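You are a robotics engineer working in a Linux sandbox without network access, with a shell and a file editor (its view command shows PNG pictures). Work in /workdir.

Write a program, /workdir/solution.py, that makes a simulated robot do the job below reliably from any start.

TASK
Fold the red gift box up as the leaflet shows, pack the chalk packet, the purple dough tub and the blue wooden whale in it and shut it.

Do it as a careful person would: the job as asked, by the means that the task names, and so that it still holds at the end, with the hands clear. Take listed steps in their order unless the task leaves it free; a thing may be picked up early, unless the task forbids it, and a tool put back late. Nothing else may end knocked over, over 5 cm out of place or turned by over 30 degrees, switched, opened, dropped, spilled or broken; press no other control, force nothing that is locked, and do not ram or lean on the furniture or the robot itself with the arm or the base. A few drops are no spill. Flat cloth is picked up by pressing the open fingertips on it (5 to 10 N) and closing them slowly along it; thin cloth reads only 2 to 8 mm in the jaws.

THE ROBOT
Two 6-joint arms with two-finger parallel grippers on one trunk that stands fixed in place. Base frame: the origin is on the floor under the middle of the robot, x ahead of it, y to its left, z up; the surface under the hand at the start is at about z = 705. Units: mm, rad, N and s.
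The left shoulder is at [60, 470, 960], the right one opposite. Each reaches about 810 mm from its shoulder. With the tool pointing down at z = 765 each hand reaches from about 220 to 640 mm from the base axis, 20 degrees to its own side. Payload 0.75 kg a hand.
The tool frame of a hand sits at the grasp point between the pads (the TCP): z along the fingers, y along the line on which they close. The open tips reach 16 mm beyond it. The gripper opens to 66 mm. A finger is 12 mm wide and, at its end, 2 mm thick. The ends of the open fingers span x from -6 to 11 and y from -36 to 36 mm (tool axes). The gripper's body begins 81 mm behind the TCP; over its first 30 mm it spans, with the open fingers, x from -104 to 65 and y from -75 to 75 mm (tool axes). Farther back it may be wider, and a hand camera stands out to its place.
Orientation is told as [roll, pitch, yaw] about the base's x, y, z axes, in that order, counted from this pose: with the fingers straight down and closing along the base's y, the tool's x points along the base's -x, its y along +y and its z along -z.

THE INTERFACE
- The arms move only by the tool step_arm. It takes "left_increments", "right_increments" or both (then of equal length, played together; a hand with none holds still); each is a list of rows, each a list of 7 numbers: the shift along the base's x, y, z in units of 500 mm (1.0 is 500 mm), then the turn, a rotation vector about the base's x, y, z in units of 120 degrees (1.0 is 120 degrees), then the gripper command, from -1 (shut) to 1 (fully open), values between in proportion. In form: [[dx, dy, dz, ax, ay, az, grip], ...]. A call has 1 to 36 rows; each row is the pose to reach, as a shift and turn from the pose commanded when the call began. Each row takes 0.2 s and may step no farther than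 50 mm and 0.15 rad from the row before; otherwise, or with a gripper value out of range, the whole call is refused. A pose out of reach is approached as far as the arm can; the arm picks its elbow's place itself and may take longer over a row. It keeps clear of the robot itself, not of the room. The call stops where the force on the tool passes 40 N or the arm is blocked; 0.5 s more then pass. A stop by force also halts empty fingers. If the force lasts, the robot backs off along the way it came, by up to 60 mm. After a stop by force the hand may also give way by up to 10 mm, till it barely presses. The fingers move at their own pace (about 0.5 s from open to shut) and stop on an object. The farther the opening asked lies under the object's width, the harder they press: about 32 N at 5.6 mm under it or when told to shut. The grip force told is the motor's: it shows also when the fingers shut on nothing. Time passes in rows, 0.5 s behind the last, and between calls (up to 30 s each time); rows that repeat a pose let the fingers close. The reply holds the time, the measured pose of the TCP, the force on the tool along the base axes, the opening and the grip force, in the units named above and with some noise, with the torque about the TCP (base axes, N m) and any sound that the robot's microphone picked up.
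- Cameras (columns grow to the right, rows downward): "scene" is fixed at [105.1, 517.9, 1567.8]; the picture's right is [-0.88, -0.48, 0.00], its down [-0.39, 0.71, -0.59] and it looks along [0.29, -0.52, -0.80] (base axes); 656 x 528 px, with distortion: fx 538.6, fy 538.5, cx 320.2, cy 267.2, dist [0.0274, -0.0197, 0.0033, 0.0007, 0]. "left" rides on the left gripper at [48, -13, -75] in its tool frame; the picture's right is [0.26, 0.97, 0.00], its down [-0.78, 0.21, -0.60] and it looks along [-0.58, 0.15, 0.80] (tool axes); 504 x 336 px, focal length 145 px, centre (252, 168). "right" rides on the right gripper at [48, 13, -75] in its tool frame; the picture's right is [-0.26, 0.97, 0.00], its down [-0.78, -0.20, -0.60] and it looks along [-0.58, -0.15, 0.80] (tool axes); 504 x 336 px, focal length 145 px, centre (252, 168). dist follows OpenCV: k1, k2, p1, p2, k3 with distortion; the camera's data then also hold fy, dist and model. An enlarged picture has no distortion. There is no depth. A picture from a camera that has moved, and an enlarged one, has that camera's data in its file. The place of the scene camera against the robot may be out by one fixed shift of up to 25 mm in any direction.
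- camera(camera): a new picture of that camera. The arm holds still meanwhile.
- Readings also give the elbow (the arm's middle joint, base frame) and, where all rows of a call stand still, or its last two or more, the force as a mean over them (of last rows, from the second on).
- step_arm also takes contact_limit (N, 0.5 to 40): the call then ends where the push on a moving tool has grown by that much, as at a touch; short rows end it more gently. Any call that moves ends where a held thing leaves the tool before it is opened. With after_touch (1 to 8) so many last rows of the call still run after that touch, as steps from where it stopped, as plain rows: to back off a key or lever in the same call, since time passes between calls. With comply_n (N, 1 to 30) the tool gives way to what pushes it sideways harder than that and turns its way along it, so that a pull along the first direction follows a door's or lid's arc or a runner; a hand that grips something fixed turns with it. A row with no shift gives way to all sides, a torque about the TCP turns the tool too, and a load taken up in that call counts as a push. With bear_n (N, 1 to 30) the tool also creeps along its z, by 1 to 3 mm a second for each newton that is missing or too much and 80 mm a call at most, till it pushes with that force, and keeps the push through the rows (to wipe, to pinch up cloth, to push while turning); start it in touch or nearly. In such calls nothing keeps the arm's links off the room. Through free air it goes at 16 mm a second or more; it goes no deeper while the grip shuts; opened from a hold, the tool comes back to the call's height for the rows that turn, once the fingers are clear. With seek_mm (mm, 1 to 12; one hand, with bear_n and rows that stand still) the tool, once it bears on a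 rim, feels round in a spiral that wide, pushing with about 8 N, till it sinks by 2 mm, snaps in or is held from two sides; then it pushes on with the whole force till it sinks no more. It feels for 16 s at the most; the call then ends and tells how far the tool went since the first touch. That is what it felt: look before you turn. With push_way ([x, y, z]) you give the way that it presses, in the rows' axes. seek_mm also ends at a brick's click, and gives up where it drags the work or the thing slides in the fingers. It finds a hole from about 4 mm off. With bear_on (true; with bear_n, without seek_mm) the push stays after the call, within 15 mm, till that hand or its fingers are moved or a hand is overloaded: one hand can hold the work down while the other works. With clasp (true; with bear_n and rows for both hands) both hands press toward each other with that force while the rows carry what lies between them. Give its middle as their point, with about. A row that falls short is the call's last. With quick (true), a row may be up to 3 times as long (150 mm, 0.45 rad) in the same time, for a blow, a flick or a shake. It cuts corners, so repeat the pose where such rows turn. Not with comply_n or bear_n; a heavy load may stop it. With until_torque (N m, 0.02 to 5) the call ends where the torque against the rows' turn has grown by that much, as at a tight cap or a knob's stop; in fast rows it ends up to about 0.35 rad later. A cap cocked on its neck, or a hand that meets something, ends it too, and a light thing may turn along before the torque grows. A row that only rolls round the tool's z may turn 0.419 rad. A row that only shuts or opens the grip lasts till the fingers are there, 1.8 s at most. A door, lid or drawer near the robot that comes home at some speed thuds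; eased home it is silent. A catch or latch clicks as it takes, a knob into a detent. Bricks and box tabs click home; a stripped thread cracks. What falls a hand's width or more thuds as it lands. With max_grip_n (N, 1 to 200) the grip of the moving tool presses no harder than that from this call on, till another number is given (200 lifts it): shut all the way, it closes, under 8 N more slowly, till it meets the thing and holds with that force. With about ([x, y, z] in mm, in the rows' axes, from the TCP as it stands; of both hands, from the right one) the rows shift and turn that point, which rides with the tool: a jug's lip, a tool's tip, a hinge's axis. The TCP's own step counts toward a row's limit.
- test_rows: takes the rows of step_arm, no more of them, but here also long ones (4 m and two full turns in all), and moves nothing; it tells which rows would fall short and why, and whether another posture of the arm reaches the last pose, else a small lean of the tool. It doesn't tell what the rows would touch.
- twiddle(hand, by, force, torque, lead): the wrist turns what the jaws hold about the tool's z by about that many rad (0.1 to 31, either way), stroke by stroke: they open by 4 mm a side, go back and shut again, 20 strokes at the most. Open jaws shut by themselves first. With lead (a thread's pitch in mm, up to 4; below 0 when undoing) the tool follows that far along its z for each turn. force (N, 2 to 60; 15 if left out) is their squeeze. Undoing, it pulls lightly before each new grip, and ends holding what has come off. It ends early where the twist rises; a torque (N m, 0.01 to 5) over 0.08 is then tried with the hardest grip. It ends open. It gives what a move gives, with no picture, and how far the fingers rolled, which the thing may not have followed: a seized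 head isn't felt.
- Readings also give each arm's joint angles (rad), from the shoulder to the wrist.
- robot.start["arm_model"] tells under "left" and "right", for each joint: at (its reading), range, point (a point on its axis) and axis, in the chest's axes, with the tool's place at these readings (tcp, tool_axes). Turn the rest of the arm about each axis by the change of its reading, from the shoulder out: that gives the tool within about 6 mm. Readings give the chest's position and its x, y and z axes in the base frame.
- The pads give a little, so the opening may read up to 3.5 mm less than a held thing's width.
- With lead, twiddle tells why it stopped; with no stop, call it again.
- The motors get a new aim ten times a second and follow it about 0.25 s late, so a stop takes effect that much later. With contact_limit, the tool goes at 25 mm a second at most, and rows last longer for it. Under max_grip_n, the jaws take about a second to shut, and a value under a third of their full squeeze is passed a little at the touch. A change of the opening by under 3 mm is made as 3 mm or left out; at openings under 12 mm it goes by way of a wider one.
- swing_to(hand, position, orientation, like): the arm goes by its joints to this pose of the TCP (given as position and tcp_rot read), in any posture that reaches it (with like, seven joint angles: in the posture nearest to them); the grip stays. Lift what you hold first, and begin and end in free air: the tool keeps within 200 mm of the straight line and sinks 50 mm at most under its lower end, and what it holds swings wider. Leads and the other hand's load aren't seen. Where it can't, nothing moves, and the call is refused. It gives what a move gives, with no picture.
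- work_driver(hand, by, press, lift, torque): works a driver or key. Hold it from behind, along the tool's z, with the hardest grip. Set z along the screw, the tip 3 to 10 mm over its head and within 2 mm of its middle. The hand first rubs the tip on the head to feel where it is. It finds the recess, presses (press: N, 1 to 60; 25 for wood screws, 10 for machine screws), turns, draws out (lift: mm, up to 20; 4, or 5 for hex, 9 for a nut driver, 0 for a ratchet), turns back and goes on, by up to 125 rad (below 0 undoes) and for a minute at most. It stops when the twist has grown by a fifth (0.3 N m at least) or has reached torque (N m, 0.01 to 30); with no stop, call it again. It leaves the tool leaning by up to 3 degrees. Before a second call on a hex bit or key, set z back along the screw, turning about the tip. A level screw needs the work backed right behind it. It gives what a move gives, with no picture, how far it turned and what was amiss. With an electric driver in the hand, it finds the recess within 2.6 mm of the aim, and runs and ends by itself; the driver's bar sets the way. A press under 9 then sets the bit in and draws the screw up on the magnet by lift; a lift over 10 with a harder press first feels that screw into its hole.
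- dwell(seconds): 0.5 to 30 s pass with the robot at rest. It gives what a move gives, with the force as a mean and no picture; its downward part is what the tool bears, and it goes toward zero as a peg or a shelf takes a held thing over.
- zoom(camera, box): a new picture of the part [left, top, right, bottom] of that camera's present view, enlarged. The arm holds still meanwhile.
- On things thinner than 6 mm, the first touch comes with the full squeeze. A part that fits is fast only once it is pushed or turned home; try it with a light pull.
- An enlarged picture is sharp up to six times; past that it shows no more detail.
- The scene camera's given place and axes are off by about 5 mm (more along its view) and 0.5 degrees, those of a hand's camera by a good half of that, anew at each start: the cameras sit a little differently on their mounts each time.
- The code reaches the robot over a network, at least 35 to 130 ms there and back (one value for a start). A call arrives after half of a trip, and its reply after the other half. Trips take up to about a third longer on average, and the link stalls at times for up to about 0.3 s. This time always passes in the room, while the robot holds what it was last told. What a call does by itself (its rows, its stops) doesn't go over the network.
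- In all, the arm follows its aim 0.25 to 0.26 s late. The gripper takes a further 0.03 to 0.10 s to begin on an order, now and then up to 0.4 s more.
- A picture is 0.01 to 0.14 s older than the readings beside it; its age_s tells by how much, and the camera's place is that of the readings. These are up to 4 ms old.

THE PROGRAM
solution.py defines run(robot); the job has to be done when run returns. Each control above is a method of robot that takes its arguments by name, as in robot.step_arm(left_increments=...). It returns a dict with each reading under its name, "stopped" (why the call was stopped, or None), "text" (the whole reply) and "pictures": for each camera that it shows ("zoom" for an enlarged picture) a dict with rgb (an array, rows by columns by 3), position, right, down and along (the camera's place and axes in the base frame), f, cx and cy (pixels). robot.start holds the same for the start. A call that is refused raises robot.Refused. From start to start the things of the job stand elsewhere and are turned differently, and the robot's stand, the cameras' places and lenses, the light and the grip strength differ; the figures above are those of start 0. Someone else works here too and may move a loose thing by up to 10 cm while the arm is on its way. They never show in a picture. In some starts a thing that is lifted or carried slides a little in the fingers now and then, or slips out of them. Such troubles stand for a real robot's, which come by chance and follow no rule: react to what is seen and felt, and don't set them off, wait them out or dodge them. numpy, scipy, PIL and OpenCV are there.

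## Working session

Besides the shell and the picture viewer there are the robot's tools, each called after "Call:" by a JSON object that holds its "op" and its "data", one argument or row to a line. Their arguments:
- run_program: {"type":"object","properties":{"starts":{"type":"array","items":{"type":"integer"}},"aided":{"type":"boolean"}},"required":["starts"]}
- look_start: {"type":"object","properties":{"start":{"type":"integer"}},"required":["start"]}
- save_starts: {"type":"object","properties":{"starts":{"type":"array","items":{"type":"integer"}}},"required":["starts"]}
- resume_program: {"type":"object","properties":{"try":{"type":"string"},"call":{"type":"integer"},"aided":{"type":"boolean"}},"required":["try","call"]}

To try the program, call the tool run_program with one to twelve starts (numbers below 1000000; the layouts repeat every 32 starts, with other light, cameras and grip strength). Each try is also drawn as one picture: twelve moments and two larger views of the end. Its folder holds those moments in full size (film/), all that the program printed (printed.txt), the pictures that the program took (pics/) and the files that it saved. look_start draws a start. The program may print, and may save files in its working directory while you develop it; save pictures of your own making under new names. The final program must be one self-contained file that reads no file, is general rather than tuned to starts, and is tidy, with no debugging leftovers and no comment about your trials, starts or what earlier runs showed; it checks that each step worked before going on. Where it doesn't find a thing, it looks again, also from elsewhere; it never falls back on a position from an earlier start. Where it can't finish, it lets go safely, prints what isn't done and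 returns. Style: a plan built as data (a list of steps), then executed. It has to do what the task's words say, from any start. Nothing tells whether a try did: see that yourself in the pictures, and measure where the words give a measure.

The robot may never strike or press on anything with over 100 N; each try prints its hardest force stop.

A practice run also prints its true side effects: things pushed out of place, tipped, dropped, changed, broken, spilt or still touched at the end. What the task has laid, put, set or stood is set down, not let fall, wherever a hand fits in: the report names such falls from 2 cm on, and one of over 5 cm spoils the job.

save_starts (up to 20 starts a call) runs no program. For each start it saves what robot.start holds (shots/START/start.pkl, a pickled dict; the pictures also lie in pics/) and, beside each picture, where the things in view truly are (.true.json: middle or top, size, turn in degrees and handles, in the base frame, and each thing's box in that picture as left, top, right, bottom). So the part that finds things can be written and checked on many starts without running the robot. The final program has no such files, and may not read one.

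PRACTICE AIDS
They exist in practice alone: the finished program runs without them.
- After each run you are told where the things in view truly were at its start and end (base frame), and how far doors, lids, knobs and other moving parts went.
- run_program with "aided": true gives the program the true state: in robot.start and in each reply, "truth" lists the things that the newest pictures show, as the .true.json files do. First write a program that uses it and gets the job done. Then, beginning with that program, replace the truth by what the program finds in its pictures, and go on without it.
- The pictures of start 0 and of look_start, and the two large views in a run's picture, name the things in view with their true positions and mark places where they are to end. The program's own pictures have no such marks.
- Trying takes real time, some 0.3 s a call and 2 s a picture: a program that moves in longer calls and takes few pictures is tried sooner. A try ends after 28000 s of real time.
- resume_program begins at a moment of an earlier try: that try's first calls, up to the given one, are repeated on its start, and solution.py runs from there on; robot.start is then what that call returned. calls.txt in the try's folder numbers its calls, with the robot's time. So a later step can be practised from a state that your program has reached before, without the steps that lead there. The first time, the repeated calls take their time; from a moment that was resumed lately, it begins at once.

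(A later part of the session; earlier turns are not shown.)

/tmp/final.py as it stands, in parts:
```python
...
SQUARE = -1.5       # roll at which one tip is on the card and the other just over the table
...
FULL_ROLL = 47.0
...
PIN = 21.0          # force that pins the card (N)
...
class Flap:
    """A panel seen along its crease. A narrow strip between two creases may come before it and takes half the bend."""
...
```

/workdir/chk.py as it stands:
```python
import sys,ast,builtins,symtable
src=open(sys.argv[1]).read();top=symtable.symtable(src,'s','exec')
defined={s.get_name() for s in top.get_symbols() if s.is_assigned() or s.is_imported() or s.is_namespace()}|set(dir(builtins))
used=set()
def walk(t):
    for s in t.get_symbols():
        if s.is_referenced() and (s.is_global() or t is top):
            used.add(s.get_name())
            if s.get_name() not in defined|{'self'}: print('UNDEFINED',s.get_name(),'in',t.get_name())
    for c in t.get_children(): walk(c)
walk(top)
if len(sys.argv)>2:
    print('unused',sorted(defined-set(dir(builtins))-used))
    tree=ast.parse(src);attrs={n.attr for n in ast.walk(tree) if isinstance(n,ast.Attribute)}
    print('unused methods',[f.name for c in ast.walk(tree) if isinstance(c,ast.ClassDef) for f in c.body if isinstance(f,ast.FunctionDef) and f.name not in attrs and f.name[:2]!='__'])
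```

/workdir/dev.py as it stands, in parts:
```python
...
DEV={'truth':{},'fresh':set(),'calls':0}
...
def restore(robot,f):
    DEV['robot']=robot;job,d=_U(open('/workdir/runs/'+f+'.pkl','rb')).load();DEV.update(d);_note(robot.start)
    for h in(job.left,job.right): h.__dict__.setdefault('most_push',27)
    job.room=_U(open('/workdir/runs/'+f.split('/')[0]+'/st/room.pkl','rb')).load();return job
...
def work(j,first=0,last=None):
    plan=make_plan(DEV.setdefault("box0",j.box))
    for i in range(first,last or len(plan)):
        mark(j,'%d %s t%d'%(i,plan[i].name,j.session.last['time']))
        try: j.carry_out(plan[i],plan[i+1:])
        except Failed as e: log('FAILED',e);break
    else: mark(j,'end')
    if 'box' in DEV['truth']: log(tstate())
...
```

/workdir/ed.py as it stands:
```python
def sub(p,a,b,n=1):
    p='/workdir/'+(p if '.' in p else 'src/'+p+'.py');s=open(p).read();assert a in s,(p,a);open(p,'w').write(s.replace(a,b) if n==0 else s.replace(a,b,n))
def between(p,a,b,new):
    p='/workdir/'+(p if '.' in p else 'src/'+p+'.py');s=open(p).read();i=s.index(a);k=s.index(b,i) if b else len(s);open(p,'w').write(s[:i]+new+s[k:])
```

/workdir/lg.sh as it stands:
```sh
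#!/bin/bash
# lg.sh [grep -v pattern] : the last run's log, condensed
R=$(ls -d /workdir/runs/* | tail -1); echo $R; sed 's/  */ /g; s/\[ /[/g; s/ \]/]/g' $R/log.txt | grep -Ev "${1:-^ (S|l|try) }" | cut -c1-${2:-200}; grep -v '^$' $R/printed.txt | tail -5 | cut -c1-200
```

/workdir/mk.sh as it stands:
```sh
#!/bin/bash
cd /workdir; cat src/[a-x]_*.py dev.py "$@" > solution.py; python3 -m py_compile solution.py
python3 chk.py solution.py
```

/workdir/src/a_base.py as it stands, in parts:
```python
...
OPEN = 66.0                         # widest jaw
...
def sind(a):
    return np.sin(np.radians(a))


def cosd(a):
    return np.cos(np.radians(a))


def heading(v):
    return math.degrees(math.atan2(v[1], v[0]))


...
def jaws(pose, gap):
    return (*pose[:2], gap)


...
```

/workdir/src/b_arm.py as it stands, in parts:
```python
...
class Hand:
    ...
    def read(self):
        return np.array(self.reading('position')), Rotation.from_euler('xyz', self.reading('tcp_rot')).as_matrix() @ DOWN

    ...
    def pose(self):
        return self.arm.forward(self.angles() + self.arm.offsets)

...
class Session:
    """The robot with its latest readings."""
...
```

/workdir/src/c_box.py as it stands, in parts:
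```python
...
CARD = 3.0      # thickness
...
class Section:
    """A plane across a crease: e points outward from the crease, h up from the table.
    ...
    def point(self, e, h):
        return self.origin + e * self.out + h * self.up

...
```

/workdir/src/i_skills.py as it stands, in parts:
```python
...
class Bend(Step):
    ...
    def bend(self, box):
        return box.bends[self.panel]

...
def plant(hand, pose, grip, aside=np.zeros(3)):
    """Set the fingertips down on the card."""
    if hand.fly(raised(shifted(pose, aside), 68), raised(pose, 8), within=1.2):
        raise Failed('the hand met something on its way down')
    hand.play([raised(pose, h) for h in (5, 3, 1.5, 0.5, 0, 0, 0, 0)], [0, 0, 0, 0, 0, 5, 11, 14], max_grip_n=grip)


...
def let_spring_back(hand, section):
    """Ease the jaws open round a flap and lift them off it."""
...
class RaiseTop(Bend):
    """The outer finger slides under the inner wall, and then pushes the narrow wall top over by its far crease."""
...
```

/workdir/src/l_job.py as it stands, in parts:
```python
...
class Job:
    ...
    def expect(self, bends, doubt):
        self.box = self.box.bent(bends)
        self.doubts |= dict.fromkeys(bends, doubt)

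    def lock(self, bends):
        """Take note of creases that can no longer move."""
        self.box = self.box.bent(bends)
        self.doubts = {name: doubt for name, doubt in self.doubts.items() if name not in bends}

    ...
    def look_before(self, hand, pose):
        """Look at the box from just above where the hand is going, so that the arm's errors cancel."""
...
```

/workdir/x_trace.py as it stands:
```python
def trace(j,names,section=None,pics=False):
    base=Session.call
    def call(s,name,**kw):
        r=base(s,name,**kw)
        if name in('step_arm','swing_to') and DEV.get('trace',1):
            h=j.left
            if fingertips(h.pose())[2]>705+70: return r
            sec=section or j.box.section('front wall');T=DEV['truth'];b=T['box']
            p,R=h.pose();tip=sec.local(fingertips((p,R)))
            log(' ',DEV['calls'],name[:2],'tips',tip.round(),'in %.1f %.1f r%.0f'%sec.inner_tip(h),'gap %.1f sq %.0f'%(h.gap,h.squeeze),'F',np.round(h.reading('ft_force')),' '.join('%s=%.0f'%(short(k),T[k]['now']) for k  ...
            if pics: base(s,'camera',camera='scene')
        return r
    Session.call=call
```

```bash
cd /workdir && ./lg.sh '^ (S|try) ' 400 | sed 's/ st tips//'
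```

```text
/workdir/runs/111_start68
 l 260 0.98 451,460/-19 [1 -3 -1] rbe=69/74 
 261 [13. 11.] in -20.3 12.1 r-1 gap 66.0 sq 0 F [-1. 0. 1.] fw=-0 wt=0 iw=44 @450,463,707 t0 
 262 [11. 9.] in -22.5 10.1 r-2 gap 66.0 sq 0 F [-1. 0. 1.] fw=-0 wt=0 iw=44 @450,463,707 t0 
 263 [12. 9.] in -20.5 9.8 r-1 gap 66.0 sq 0 F [-1. 0. 0.] fw=-0 wt=0 iw=44 @450,463,707 t0 
 264 [13. 9.] in -19.6 9.8 r-1 gap 66.0 sq 0 F [-1. 1. -0.] fw=-0 wt=0 iw=44 @450,463,707 t0 
 265 [15. 5.] in -18.1 6.4 r-2 gap 66.0 sq 0 F [-4. 2. 22.] fw=-0 wt=0 iw=44 @450,463,706 t0 
 266 [-1. 6.] in -15.0 6.4 r-2 gap 28.4 sq 1 F [-2. 0. 29.] fw=-0 wt=7 iw=73 @450,461,707 t0 
 267 [-2. 6.] in -15.3 6.3 r-1 gap 25.7 sq 8 F [-6. 1. 28.] fw=-0 wt=11 iw=76 @450,461,707 t0 
 268 [-3. 8.] in -15.1 6.7 r6 gap 25.1 sq 12 F [-3. -1. 23.] fw=0 wt=15 iw=81 @450,461,707 t0 
 269 [-4. 10.] in -15.6 6.6 r16 gap 23.8 sq 12 F [-5. -1. 30.] fw=0 wt=24 iw=86 @450,461,707 t0 
 270 [-6. 11.] in -13.9 7.1 r27 gap 18.5 sq 8 F [-3. -3. 25.] fw=-0 wt=42 iw=92 @450,461,707 t0 
 271 [-7. 12.] in -13.1 7.6 r37 gap 14.2 sq 6 F [-3. -5. 21.] fw=-0 wt=44 iw=103 @450,461,707 t0 
 272 [-8. 12.] in -12.9 7.6 r41 gap 12.9 sq 4 F [-3. -4. 26.] fw=-0 wt=44 iw=108 @450,461,707 t0 
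 273 [-8. 12.] in -12.8 7.6 r41 gap 12.5 sq 4 F [-4. -4. 26.] fw=-0 wt=44 iw=108 @450,461,707 t0 
 274 [20. 23.] in -9.4 9.0 r26 gap 66.0 sq 0 F [2. 0. -3.] fw=0 wt=22 iw=59 @452,467,707 t0 
[([-6.0, 3.0], 28), ([-7.0, 3.0], 23), ([-9.0, 4.0], 22), ([-12.0, 6.0], 19), ([-16.0, 8.0], 16), ([-19.0, 8.0], 13), ([-21.0, 9.0], 12)]
```

```bash
cd /workdir && for r in runs/079* runs/102* runs/07[3-5]*; do echo -n "$(basename $r): "; sed -n '/mark [0-9]* 6 /,/mark [0-9]* 9 /p' $r/log.txt | grep -E "mark|^ +S |try " | sed -E 's/.*mark [0-9]+ ([0-9]+).*/#\1/; s/.*try .*ease [^ ]+ ?(.*)/|\1/; s/^ +S [0-9]+ [^]]*\]//' | grep -oE "^#.*|^\|.*|(wt|iw)=[^ ]*" | tr '\n' ' ' | cut -c1-330; echo; done; git log --oneline 2>/dev/null | head -3; ls; grep -l FirmRoot runs/*/solution.py | tail -2
```

```text
079_start10: #6 |0.0 45.0 wt=4/? iw=5/? |9.0 57.0 wt=4/? iw=5/? |9.0 57.0 wt=3/? iw=5/? |9.0 57.0 wt=4/? iw=5/? |9.0 57.0 wt=13/? iw=16/? #7 | wt=8/? iw=13/? | wt=8/? iw=14/? | wt=5/? iw=12/? | wt=6/? iw=13/? | 

079_start13: 
079_start21: 
079_start27: #6 |0.0 45.0 wt=4/? iw=5/? |9.0 57.0 wt=11/-1 iw=15/? #7 | wt=9/? iw=15/? | wt=7/? iw=16/? | wt=63/? iw=12/40 wt=63/? iw=12/40 #8 |1.0 43.0 iw=14/40 |14.0 68.0 wt=63/41 iw=18/36 |29.0 89.0 wt=73/37 iw=9/35 #9 

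079_start4: #6 |0.0 45.0 wt=1/? iw=3/? |4.0 52.0 wt=7/? iw=8/? |14.0 74.0 wt=21/? iw=24/? #7 | wt=63/? iw=10/43 wt=63/? #8 |1.0 43.0 wt=58/? iw=8/43 wt=58/? |12.0 66.0 wt=61/? iw=13/43 |1.0 43.0 iw=9/43 |14.0 68.0 iw=10/43 |15.0 69.0 wt=52/29 iw=11/43 iw=15/42 |1.0 43.0 iw=16/43 |13.0 67.0 wt=58/30 iw=21/43 

079_start6: 
102_start10: #6 |0.0 57.0 wt=8/? iw=9/? |17.0 77.0 wt=15/? iw=17/? #7 | wt=20/? wt=20/? | wt=66/? iw=16/4 wt=66/? iw=17/4 #8 |1.0 55.0 iw=16/4 iw=17/4 |21.0 78.0 wt=79/69 iw=8/2 #9 

102_start13: 
102_start21: #6 |0.0 57.0 wt=8/? iw=7/? |15.0 75.0 wt=16/? iw=17/? #7 | wt=65/? iw=8/1 wt=65/? iw=8/1 #8 |1.0 55.0 wt=66/? |4.0 58.0 |5.0 59.0 |28.0 88.0 wt=76/70 iw=8/1 |44.0 92.0 wt=73/58 iw=5/0 #9 

102_start27: #6 |0.0 57.0 wt=5/? iw=6/? |11.0 68.0 wt=12/? iw=17/? #7 | wt=23/? wt=13/? | wt=64/? iw=18/30 wt=64/? iw=18/30 #8 |1.0 55.0 iw=23/30 |14.0 68.0 iw=23/30 |20.0 77.0 wt=78/55 iw=20/27 |45.0 92.0 wt=70/46 iw=6/26 #9 

102_start4: #6 |0.0 57.0 wt=5/? iw=6/? |11.0 68.0 wt=12/? iw=14/? #7 | wt=65/? iw=14/2 wt=65/? iw=14/2 #8 |1.0 55.0 wt=69/? iw=15/2 |20.0 77.0 wt=74/66 iw=20/-0 #9 

102_start6: 
073_start29: 
074_start29: 
075_start29: 
__pycache__
brief.sh
chk.py
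crop.py
d62.py
dev.py
e1.py
e10.py
e11.py
e2.py
e3.py
e4.py
e5.py
e6.py
e7.py
e8.py
e9.py
ed.py
ev.py
f.png
fing.py
fit0.py
fit1.py
fix.py
full.py
kin.py
last.sh
lay.py
lg.sh
lib.py
lib0.py
lib1.py
lk.py
mk.sh
mont.py
off.py
old_cal.py
pics
r.py
rcal.pkl
reroom.py
rm.png
rm.py
runs
shots
show.sh
sim.py
solution.py
src
src_v1
src_v2
start0
t.py
t1.py
t2.py
t3.py
t4.py
tab.py
tr.sh
util.py
v
x_roll.py
x_rtrace.py
x_stroke.py
x_top.py
x_trace.py
runs/103_start21/solution.py
runs/104_start21/solution.py
```

```bash
cd /workdir && sed -n '/^class FirmRoot/,/^class SweepEar/p' runs/102_start4/solution.py; grep -n "Crease('wall top'\|FirmRoot(" runs/102_start4/solution.py; grep -h "wall top turns\|inner wall turns" -r runs/102*/*.txt | head -0; ls runs/111_start68
```

```text
class FirmRoot(Bend):
    """The outer finger slides under the inner wall up to the narrow wall top, and pinches that upright."""

    def poses(self, box, flip):
        section, (r, t) = box.section('wall top', flip), box.frames()['inner wall']
        anchor = section.local(r @ (0, -185, 0) + t)[0] - OPEN + 3.5
        gap = 8.3 - anchor
        under = zip([SQUARE, SQUARE, 0, 4, 8, 10, 10, 8, 5, 2, 0, *[SQUARE] * 3], [OPEN, OPEN, *np.linspace(62, gap, 10), gap, gap])
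        over = zip([SQUARE, SQUARE, *np.linspace(0, 44, 14), 44, 44], gap - np.r_[0, 0, np.linspace(1, 9, 14), 9, 9])
        return ([section.pose(anchor, CARD, *at) for at in under]
                + [jaws(section.pose(anchor, CARD, roll, gap), max(0, gap - 8)) for roll, gap in over])

    def perform(self, job, flip):
        hand = job.left
        job.look_before(hand, self.poses(job.box, flip)[0])
        section, poses = job.box.section('wall top', flip), self.poses(job.box, flip)
        plant(hand, poses[0], 14, 14 * section.out)
        bear(hand, poses, 26)
        job.session.call('dwell', seconds=30)
        let_spring_back(hand, section)
        job.expect({'wall top': 65}, 20)
        job.expect({'inner wall': job.box.bends['inner wall']}, 6)


class SweepEar(Bend):
1279:class FirmRoot(Bend):
1985:        Crease('wall top', 25, Flap(50.5, 6.8), most=80, inmost=-56, hold=0.5),
1986:        FirmRoot('wall top', 72),
calls.txt
film
film.png
log.txt
looks
pics
printed.txt
solution.py
```

```bash
cd /workdir && python3 - <<'E'
from ed import sub,between
between('i_skills','class RaiseTop','class SweepEar','''class RaiseTop(Bend):
    """The outer finger slides under the inner wall, pinches the narrow wall top by its far crease, and rolls it up."""

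    tries, STRIP, ANCHOR, LOW = 6, Flap(7.5), -11, -6

    def __init__(self, panel, goal):
        super().__init__(panel, goal)
        self.strokes = 0

    def done(self, job):
        """One stroke may bend the inner wall instead, which looks the same."""
        return self.strokes >= 2 and super().done(job)

    def poses(self, box, flip):
        section = box.section('wall top', flip)
        under = zip([SQUARE, SQUARE, 0, 4, 8, 10, 10, 8, 5, 2, -2, self.LOW], [OPEN, OPEN, *np.linspace(62, 24, 10)])
        return [section.pose(self.ANCHOR, CARD, *at) for at in (*under, (self.LOW, 20), (40, 14))]

    def roll_up(self, section, gap, bend):
        """The way on from a pinch with this gap, such that the strip's edge stays on the pad."""
        anchor = self.STRIP.point(bend)[0] - gap
        held_at = (self.STRIP.point(bend) - (anchor, CARD)) @ (-sind(self.LOW), cosd(self.LOW))
        for edge in [self.STRIP.point(at) - (anchor, CARD) for at in (bend, bend, *np.linspace(bend, 100, 16), 100, 100)]:
            gap = math.sqrt(max(25, edge @ edge - held_at ** 2))
            roll = min(FULL_ROLL, heading(edge) - heading((gap, held_at)))
            yield jaws(section.pose(self.ANCHOR - 4, CARD, roll, gap), max(0, gap - 7))

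    def perform(self, job, flip):
        hand = job.left
        job.look_before(hand, self.poses(job.box, flip)[0])
        section, (*under, pinch, _) = job.box.section('wall top', flip), self.poses(job.box, flip)
        plant(hand, under[0], 8, 18 * section.out)
        if not bear(hand, under + [jaws(pinch, told) for told in (20, 16, 12, 9, 9, 9)], PIN) and hand.squeeze > 2:
            poses = list(self.roll_up(section, hand.gap, np.clip(self.bend(job.box), 10, 40)))
            self.strokes += not bear(hand, poses, 26, max_grip_n=20)
        let_spring_back(hand, section)
        job.expect({'wall top': 48}, 15)
        job.lock({'inner wall': job.box.bends['inner wall']})


''')
sub('i_skills','def bear(hand, poses, force):','def bear(hand, poses, force, **options):')
sub('i_skills','push_way=[0, 0, -1])','push_way=[0, 0, -1], **options)')
E
cat > x_top.py <<'E'
_bear0=bear
def bear(hand,poses,force,**o):
    if 'max_grip_n' not in o or not DEV.get('split'): return _bear0(hand,poses,force,**o)
    for i in range(0,len(poses),4): _bear0(hand,poses[i:i+4],force,**o)
_rt0=RaiseTop.perform
def _rt(self,job,flip):
    base=Session.call;pl=plant
    def plant2(hand,*a): pl(hand,*a);trace(job,('front wall','wall top','inner wall'),job.box.section('wall top',flip))
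    globals()['plant']=plant2
    try: _rt0(self,job,flip)
    finally: Session.call=base;globals()['plant']=pl
RaiseTop.perform=_rt
E
cat > r.py <<'E'
def run(robot):
    j=restore(robot,'110_start68/st/257');DEV['split']=1
    work(j,7,8)
E
./mk.sh x_trace.py x_top.py r.py; cat > t5.py <<'E'
exec(open('lib.py').read())
s=RaiseTop('wall top',40);sec=Section(np.zeros(3),X,Z,1)
for g,b in((19,10),(16,35)): print([(round(math.degrees(math.asin(p[1][2,1]))),round(p[2])) for p in s.roll_up(sec,g,b)])
E
python3 t5.py
```

```text
[(-6, 12), (-6, 12), (-6, 12), (-4, 12), (-1, 12), (1, 12), (4, 11), (6, 11), (8, 11), (10, 11), (13, 10), (15, 10), (17, 9), (19, 9), (21, 8), (23, 7), (25, 7), (27, 6), (27, 6), (27, 6)]
[(-6, 9), (-6, 9), (-6, 9), (-4, 9), (-2, 8), (-1, 8), (1, 8), (3, 8), (4, 7), (6, 7), (8, 7), (9, 6), (11, 6), (12, 5), (13, 5), (15, 5), (16, 4), (17, 4), (17, 4), (17, 4)]
```

Call:
{"op": "resume_program", "data": {
  "try": "110_start68",
  "call": 257,
  "aided": true
}}

```text
start 68: the program ran to its end; ended at 600 s after 38 calls; force stops 0; side effects: none; picture: runs/112_start68/film.png
truly, at the start (base frame, mm): red gift box middle [451.0, 311.0, 706.0], turned -17.0 degrees; chalk packet middle [596.0, -128.0, 720.0], turned -86.0 degrees; red gift box inside top [451.0, 313.0, 708.0], turned -17.0 degrees; purple dough tub middle [510.0, -137.0, 725.0], turned -91.0 degrees; blue wooden whale middle [427.0, -120.0, 720.0], turned -99.0 degrees; red gift box wall top middle [412.0, 186.0, 706.0], turned to -0.0 degrees (shut 90.0, open 0.0); red gift box inner wall middle [404.0, 159.0, 706.0], turned to -0.0 degrees (shut 90.0, open 0.0); red gift box front wall middle [421.0, 214.0, 706.0], turned to -0.0 degrees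 (shut 90.0, open 0.0); red gift box left front ear middle [309.0, 248.0, 706.0], turned to -0.0 degrees (shut 90.0, open 0.0); tray of presents middle [510.0, -127.0, 712.0], turned -91.0 degrees; red gift box right front ear middle [532.0, 179.0, 706.0], turned to -0.0 degrees (shut 90.0, open 0.0); red gift box left side middle [339.0, 346.0, 706.0], turned to -0.0 degrees (shut 90.0, open 0.0); red gift box right side middle [563.0, 277.0, 706.0], turned to 0.0 degrees (shut 90.0, open 0.0); red gift box back wall middle [481.0, 409.0, 706.0], turned to -0.0 degrees (shut 90.0, open 0.0); red gift box left back ear middle [370.0, 443.0, 706.0], turned to 0.0 degrees (shut 90.0, open 0.0); middle birch drawer middle [481.0, -178.0, 591.0], slid to 0.0 (shut 0.0, open 304.0)
truly, at the end (base frame, mm): red gift box middle [447.0, 470.0, 707.0], turned -21.0 degrees; chalk packet middle [596.0, -128.0, 720.0], turned -86.0 degrees; red gift box inside top [447.0, 471.0, 708.0], turned -21.0 degrees; purple dough tub middle [510.0, -137.0, 725.0], turned -91.0 degrees; blue wooden whale middle [427.0, -120.0, 720.0], turned -99.0 degrees; red gift box inner wall middle [400.0, 345.0, 735.0], turned to 65.4 degrees (shut 90.0, open 0.0); red gift box right front ear middle [485.0, 368.0, 739.0], turned to 73.9 degrees (shut 90.0, open 0.0); red gift box left front ear middle [352.0, 421.0, 739.0], turned to 78.3 degrees (shut 90.0, open 0.0); red gift box wall top middle [401.0, 347.0, 708.0], turned to 25.4 degrees (shut 90.0, open 0.0); red gift box front wall middle [411.0, 374.0, 707.0], turned to -0.1 degrees (shut 90.0, open 0.0); red gift box right side middle [539.0, 435.0, 731.0], turned to 73.2 degrees (shut 90.0, open 0.0); red gift box left side middle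 [354.0, 505.0, 731.0], turned to 72.7 degrees (shut 90.0, open 0.0); red gift box right back ear middle [543.0, 520.0, 739.0], turned to 74.1 degrees (shut 90.0, open 0.0); red gift box left back ear middle [407.0, 570.0, 739.0], turned to 75.8 degrees (shut 90.0, open 0.0); glockenspiel mallet middle [612.0, -370.0, 713.0], turned -90.0 degrees; sponge middle [635.0, -585.0, 721.0]
truly, parts that move: red gift box wall top turns from 90 (shut) to 0 (open) degrees: -0 at the start, -0 to 57.6 on the way, 25.4 at the end; red gift box inner wall turns from 90 (shut) to 0 (open) degrees: -0 at the start, -0 to 119.8 on the way, 65.4 at the end; red gift box front wall turns from 90 (shut) to 0 (open) degrees: -0 at the start, -0.4 to -0 on the way, -0.1 at the end; red gift box left front ear turns from 90 (shut) to 0 (open) degrees: -0 at the start, -0 to 78.6 on the way, 78.3 at the end; red gift box right front ear turns from 90 (shut) to 0 (open) degrees: -0 at the start, -0 to 74.1 on the way, 73.9 at the end; red gift box left side turns from 90 (shut) to 0 (open) degrees: -0 at the start, -0 to 72.7 on the way, 72.7 at the end; red gift box right side turns from 90 (shut) to 0 (open) degrees: 0 at the start, 0 to 73.2 on the way, 73.2 at the end; red gift box back wall turns from 90 (shut) to 0 (open) degrees: -0 at the start, -0 to 0.1 on the way, 0 at the end
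```

```bash
cd /workdir && ./lg.sh '^ (l|try) ' 400 | sed 's/ st tips \[[^]]*\]//'
```

```text
/workdir/runs/112_start68
== mark 257 7 fold the wall top t528
 263 in -4.1 6.2 r-6 gap 9.9 sq 6 F [-3. -1. 24.] fw=-0 wt=7 iw=71 @452,467,706 t0 
 264 in -4.3 6.5 r-1 gap 8.2 sq 15 F [2. -5. 16.] fw=-0 wt=13 iw=76 @452,467,706 t0 
 265 in -4.7 6.8 r18 gap 7.6 sq 13 F [-5. -3. 28.] fw=-0 wt=33 iw=76 @452,467,706 t0 
 266 in -3.2 7.6 r39 gap 5.0 sq 19 F [-4. -4. 25.] fw=-0 wt=34 iw=98 @452,467,707 t0 
 267 in -2.7 7.7 r48 gap 3.3 sq 18 F [-4. -4. 24.] fw=-0 wt=26 iw=116 @452,467,707 t0 
 268 in -2.7 7.6 r48 gap 3.0 sq 19 F [-4. -5. 28.] fw=-0 wt=23 iw=120 @452,467,707 t0 
 269 in -1.2 9.9 r32 gap 66.0 sq 0 F [3. -1. -1.] fw=-0 wt=12 iw=65 @450,470,707 t0 
 S 274 0.94 450,466/-19 [1 -3 -1] wt=32/12 iw=45/65 rbe=69/74 
 284 in -5.2 5.7 r-6 gap 16.8 sq 6 F [-1. -2. 21.] fw=-0 wt=16 iw=69 @449,467,706 t0 
 285 in -5.0 5.8 r-4 gap 15.8 sq 20 F [0. -2. 22.] fw=-0 wt=20 iw=73 @449,467,706 t0 
 286 in -5.4 5.8 r3 gap 15.2 sq 17 F [-1. -3. 22.] fw=-0 wt=33 iw=75 @449,467,706 t0 
 287 in -5.7 5.7 r10 gap 14.5 sq 17 F [-2. -3. 26.] fw=-0 wt=43 iw=77 @449,467,706 t0 
 288 in -5.8 6.1 r16 gap 13.5 sq 20 F [-6. -3. 29.] fw=-0 wt=58 iw=68 @449,467,706 t0 
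 289 in 0.1 6.2 r18 gap 8.6 sq 10 F [-2. -5. 26.] fw=-0 wt=48 iw=71 @449,467,706 t0 
 290 in 3.2 6.8 r15 gap 66.0 sq 0 F [2. 1. 1.] fw=-0 wt=25 iw=65 @447,470,707 t0 
 S 295 0.91 448,470/-20 [2 1 -3] wt=44/25 iw=45/65 
== mark 295 end
iw=65 lbe=76 lfe=78 ls=73 rbe=74 rfe=74 rs=73 wt=25 @447,470,707 y-21 t0
```

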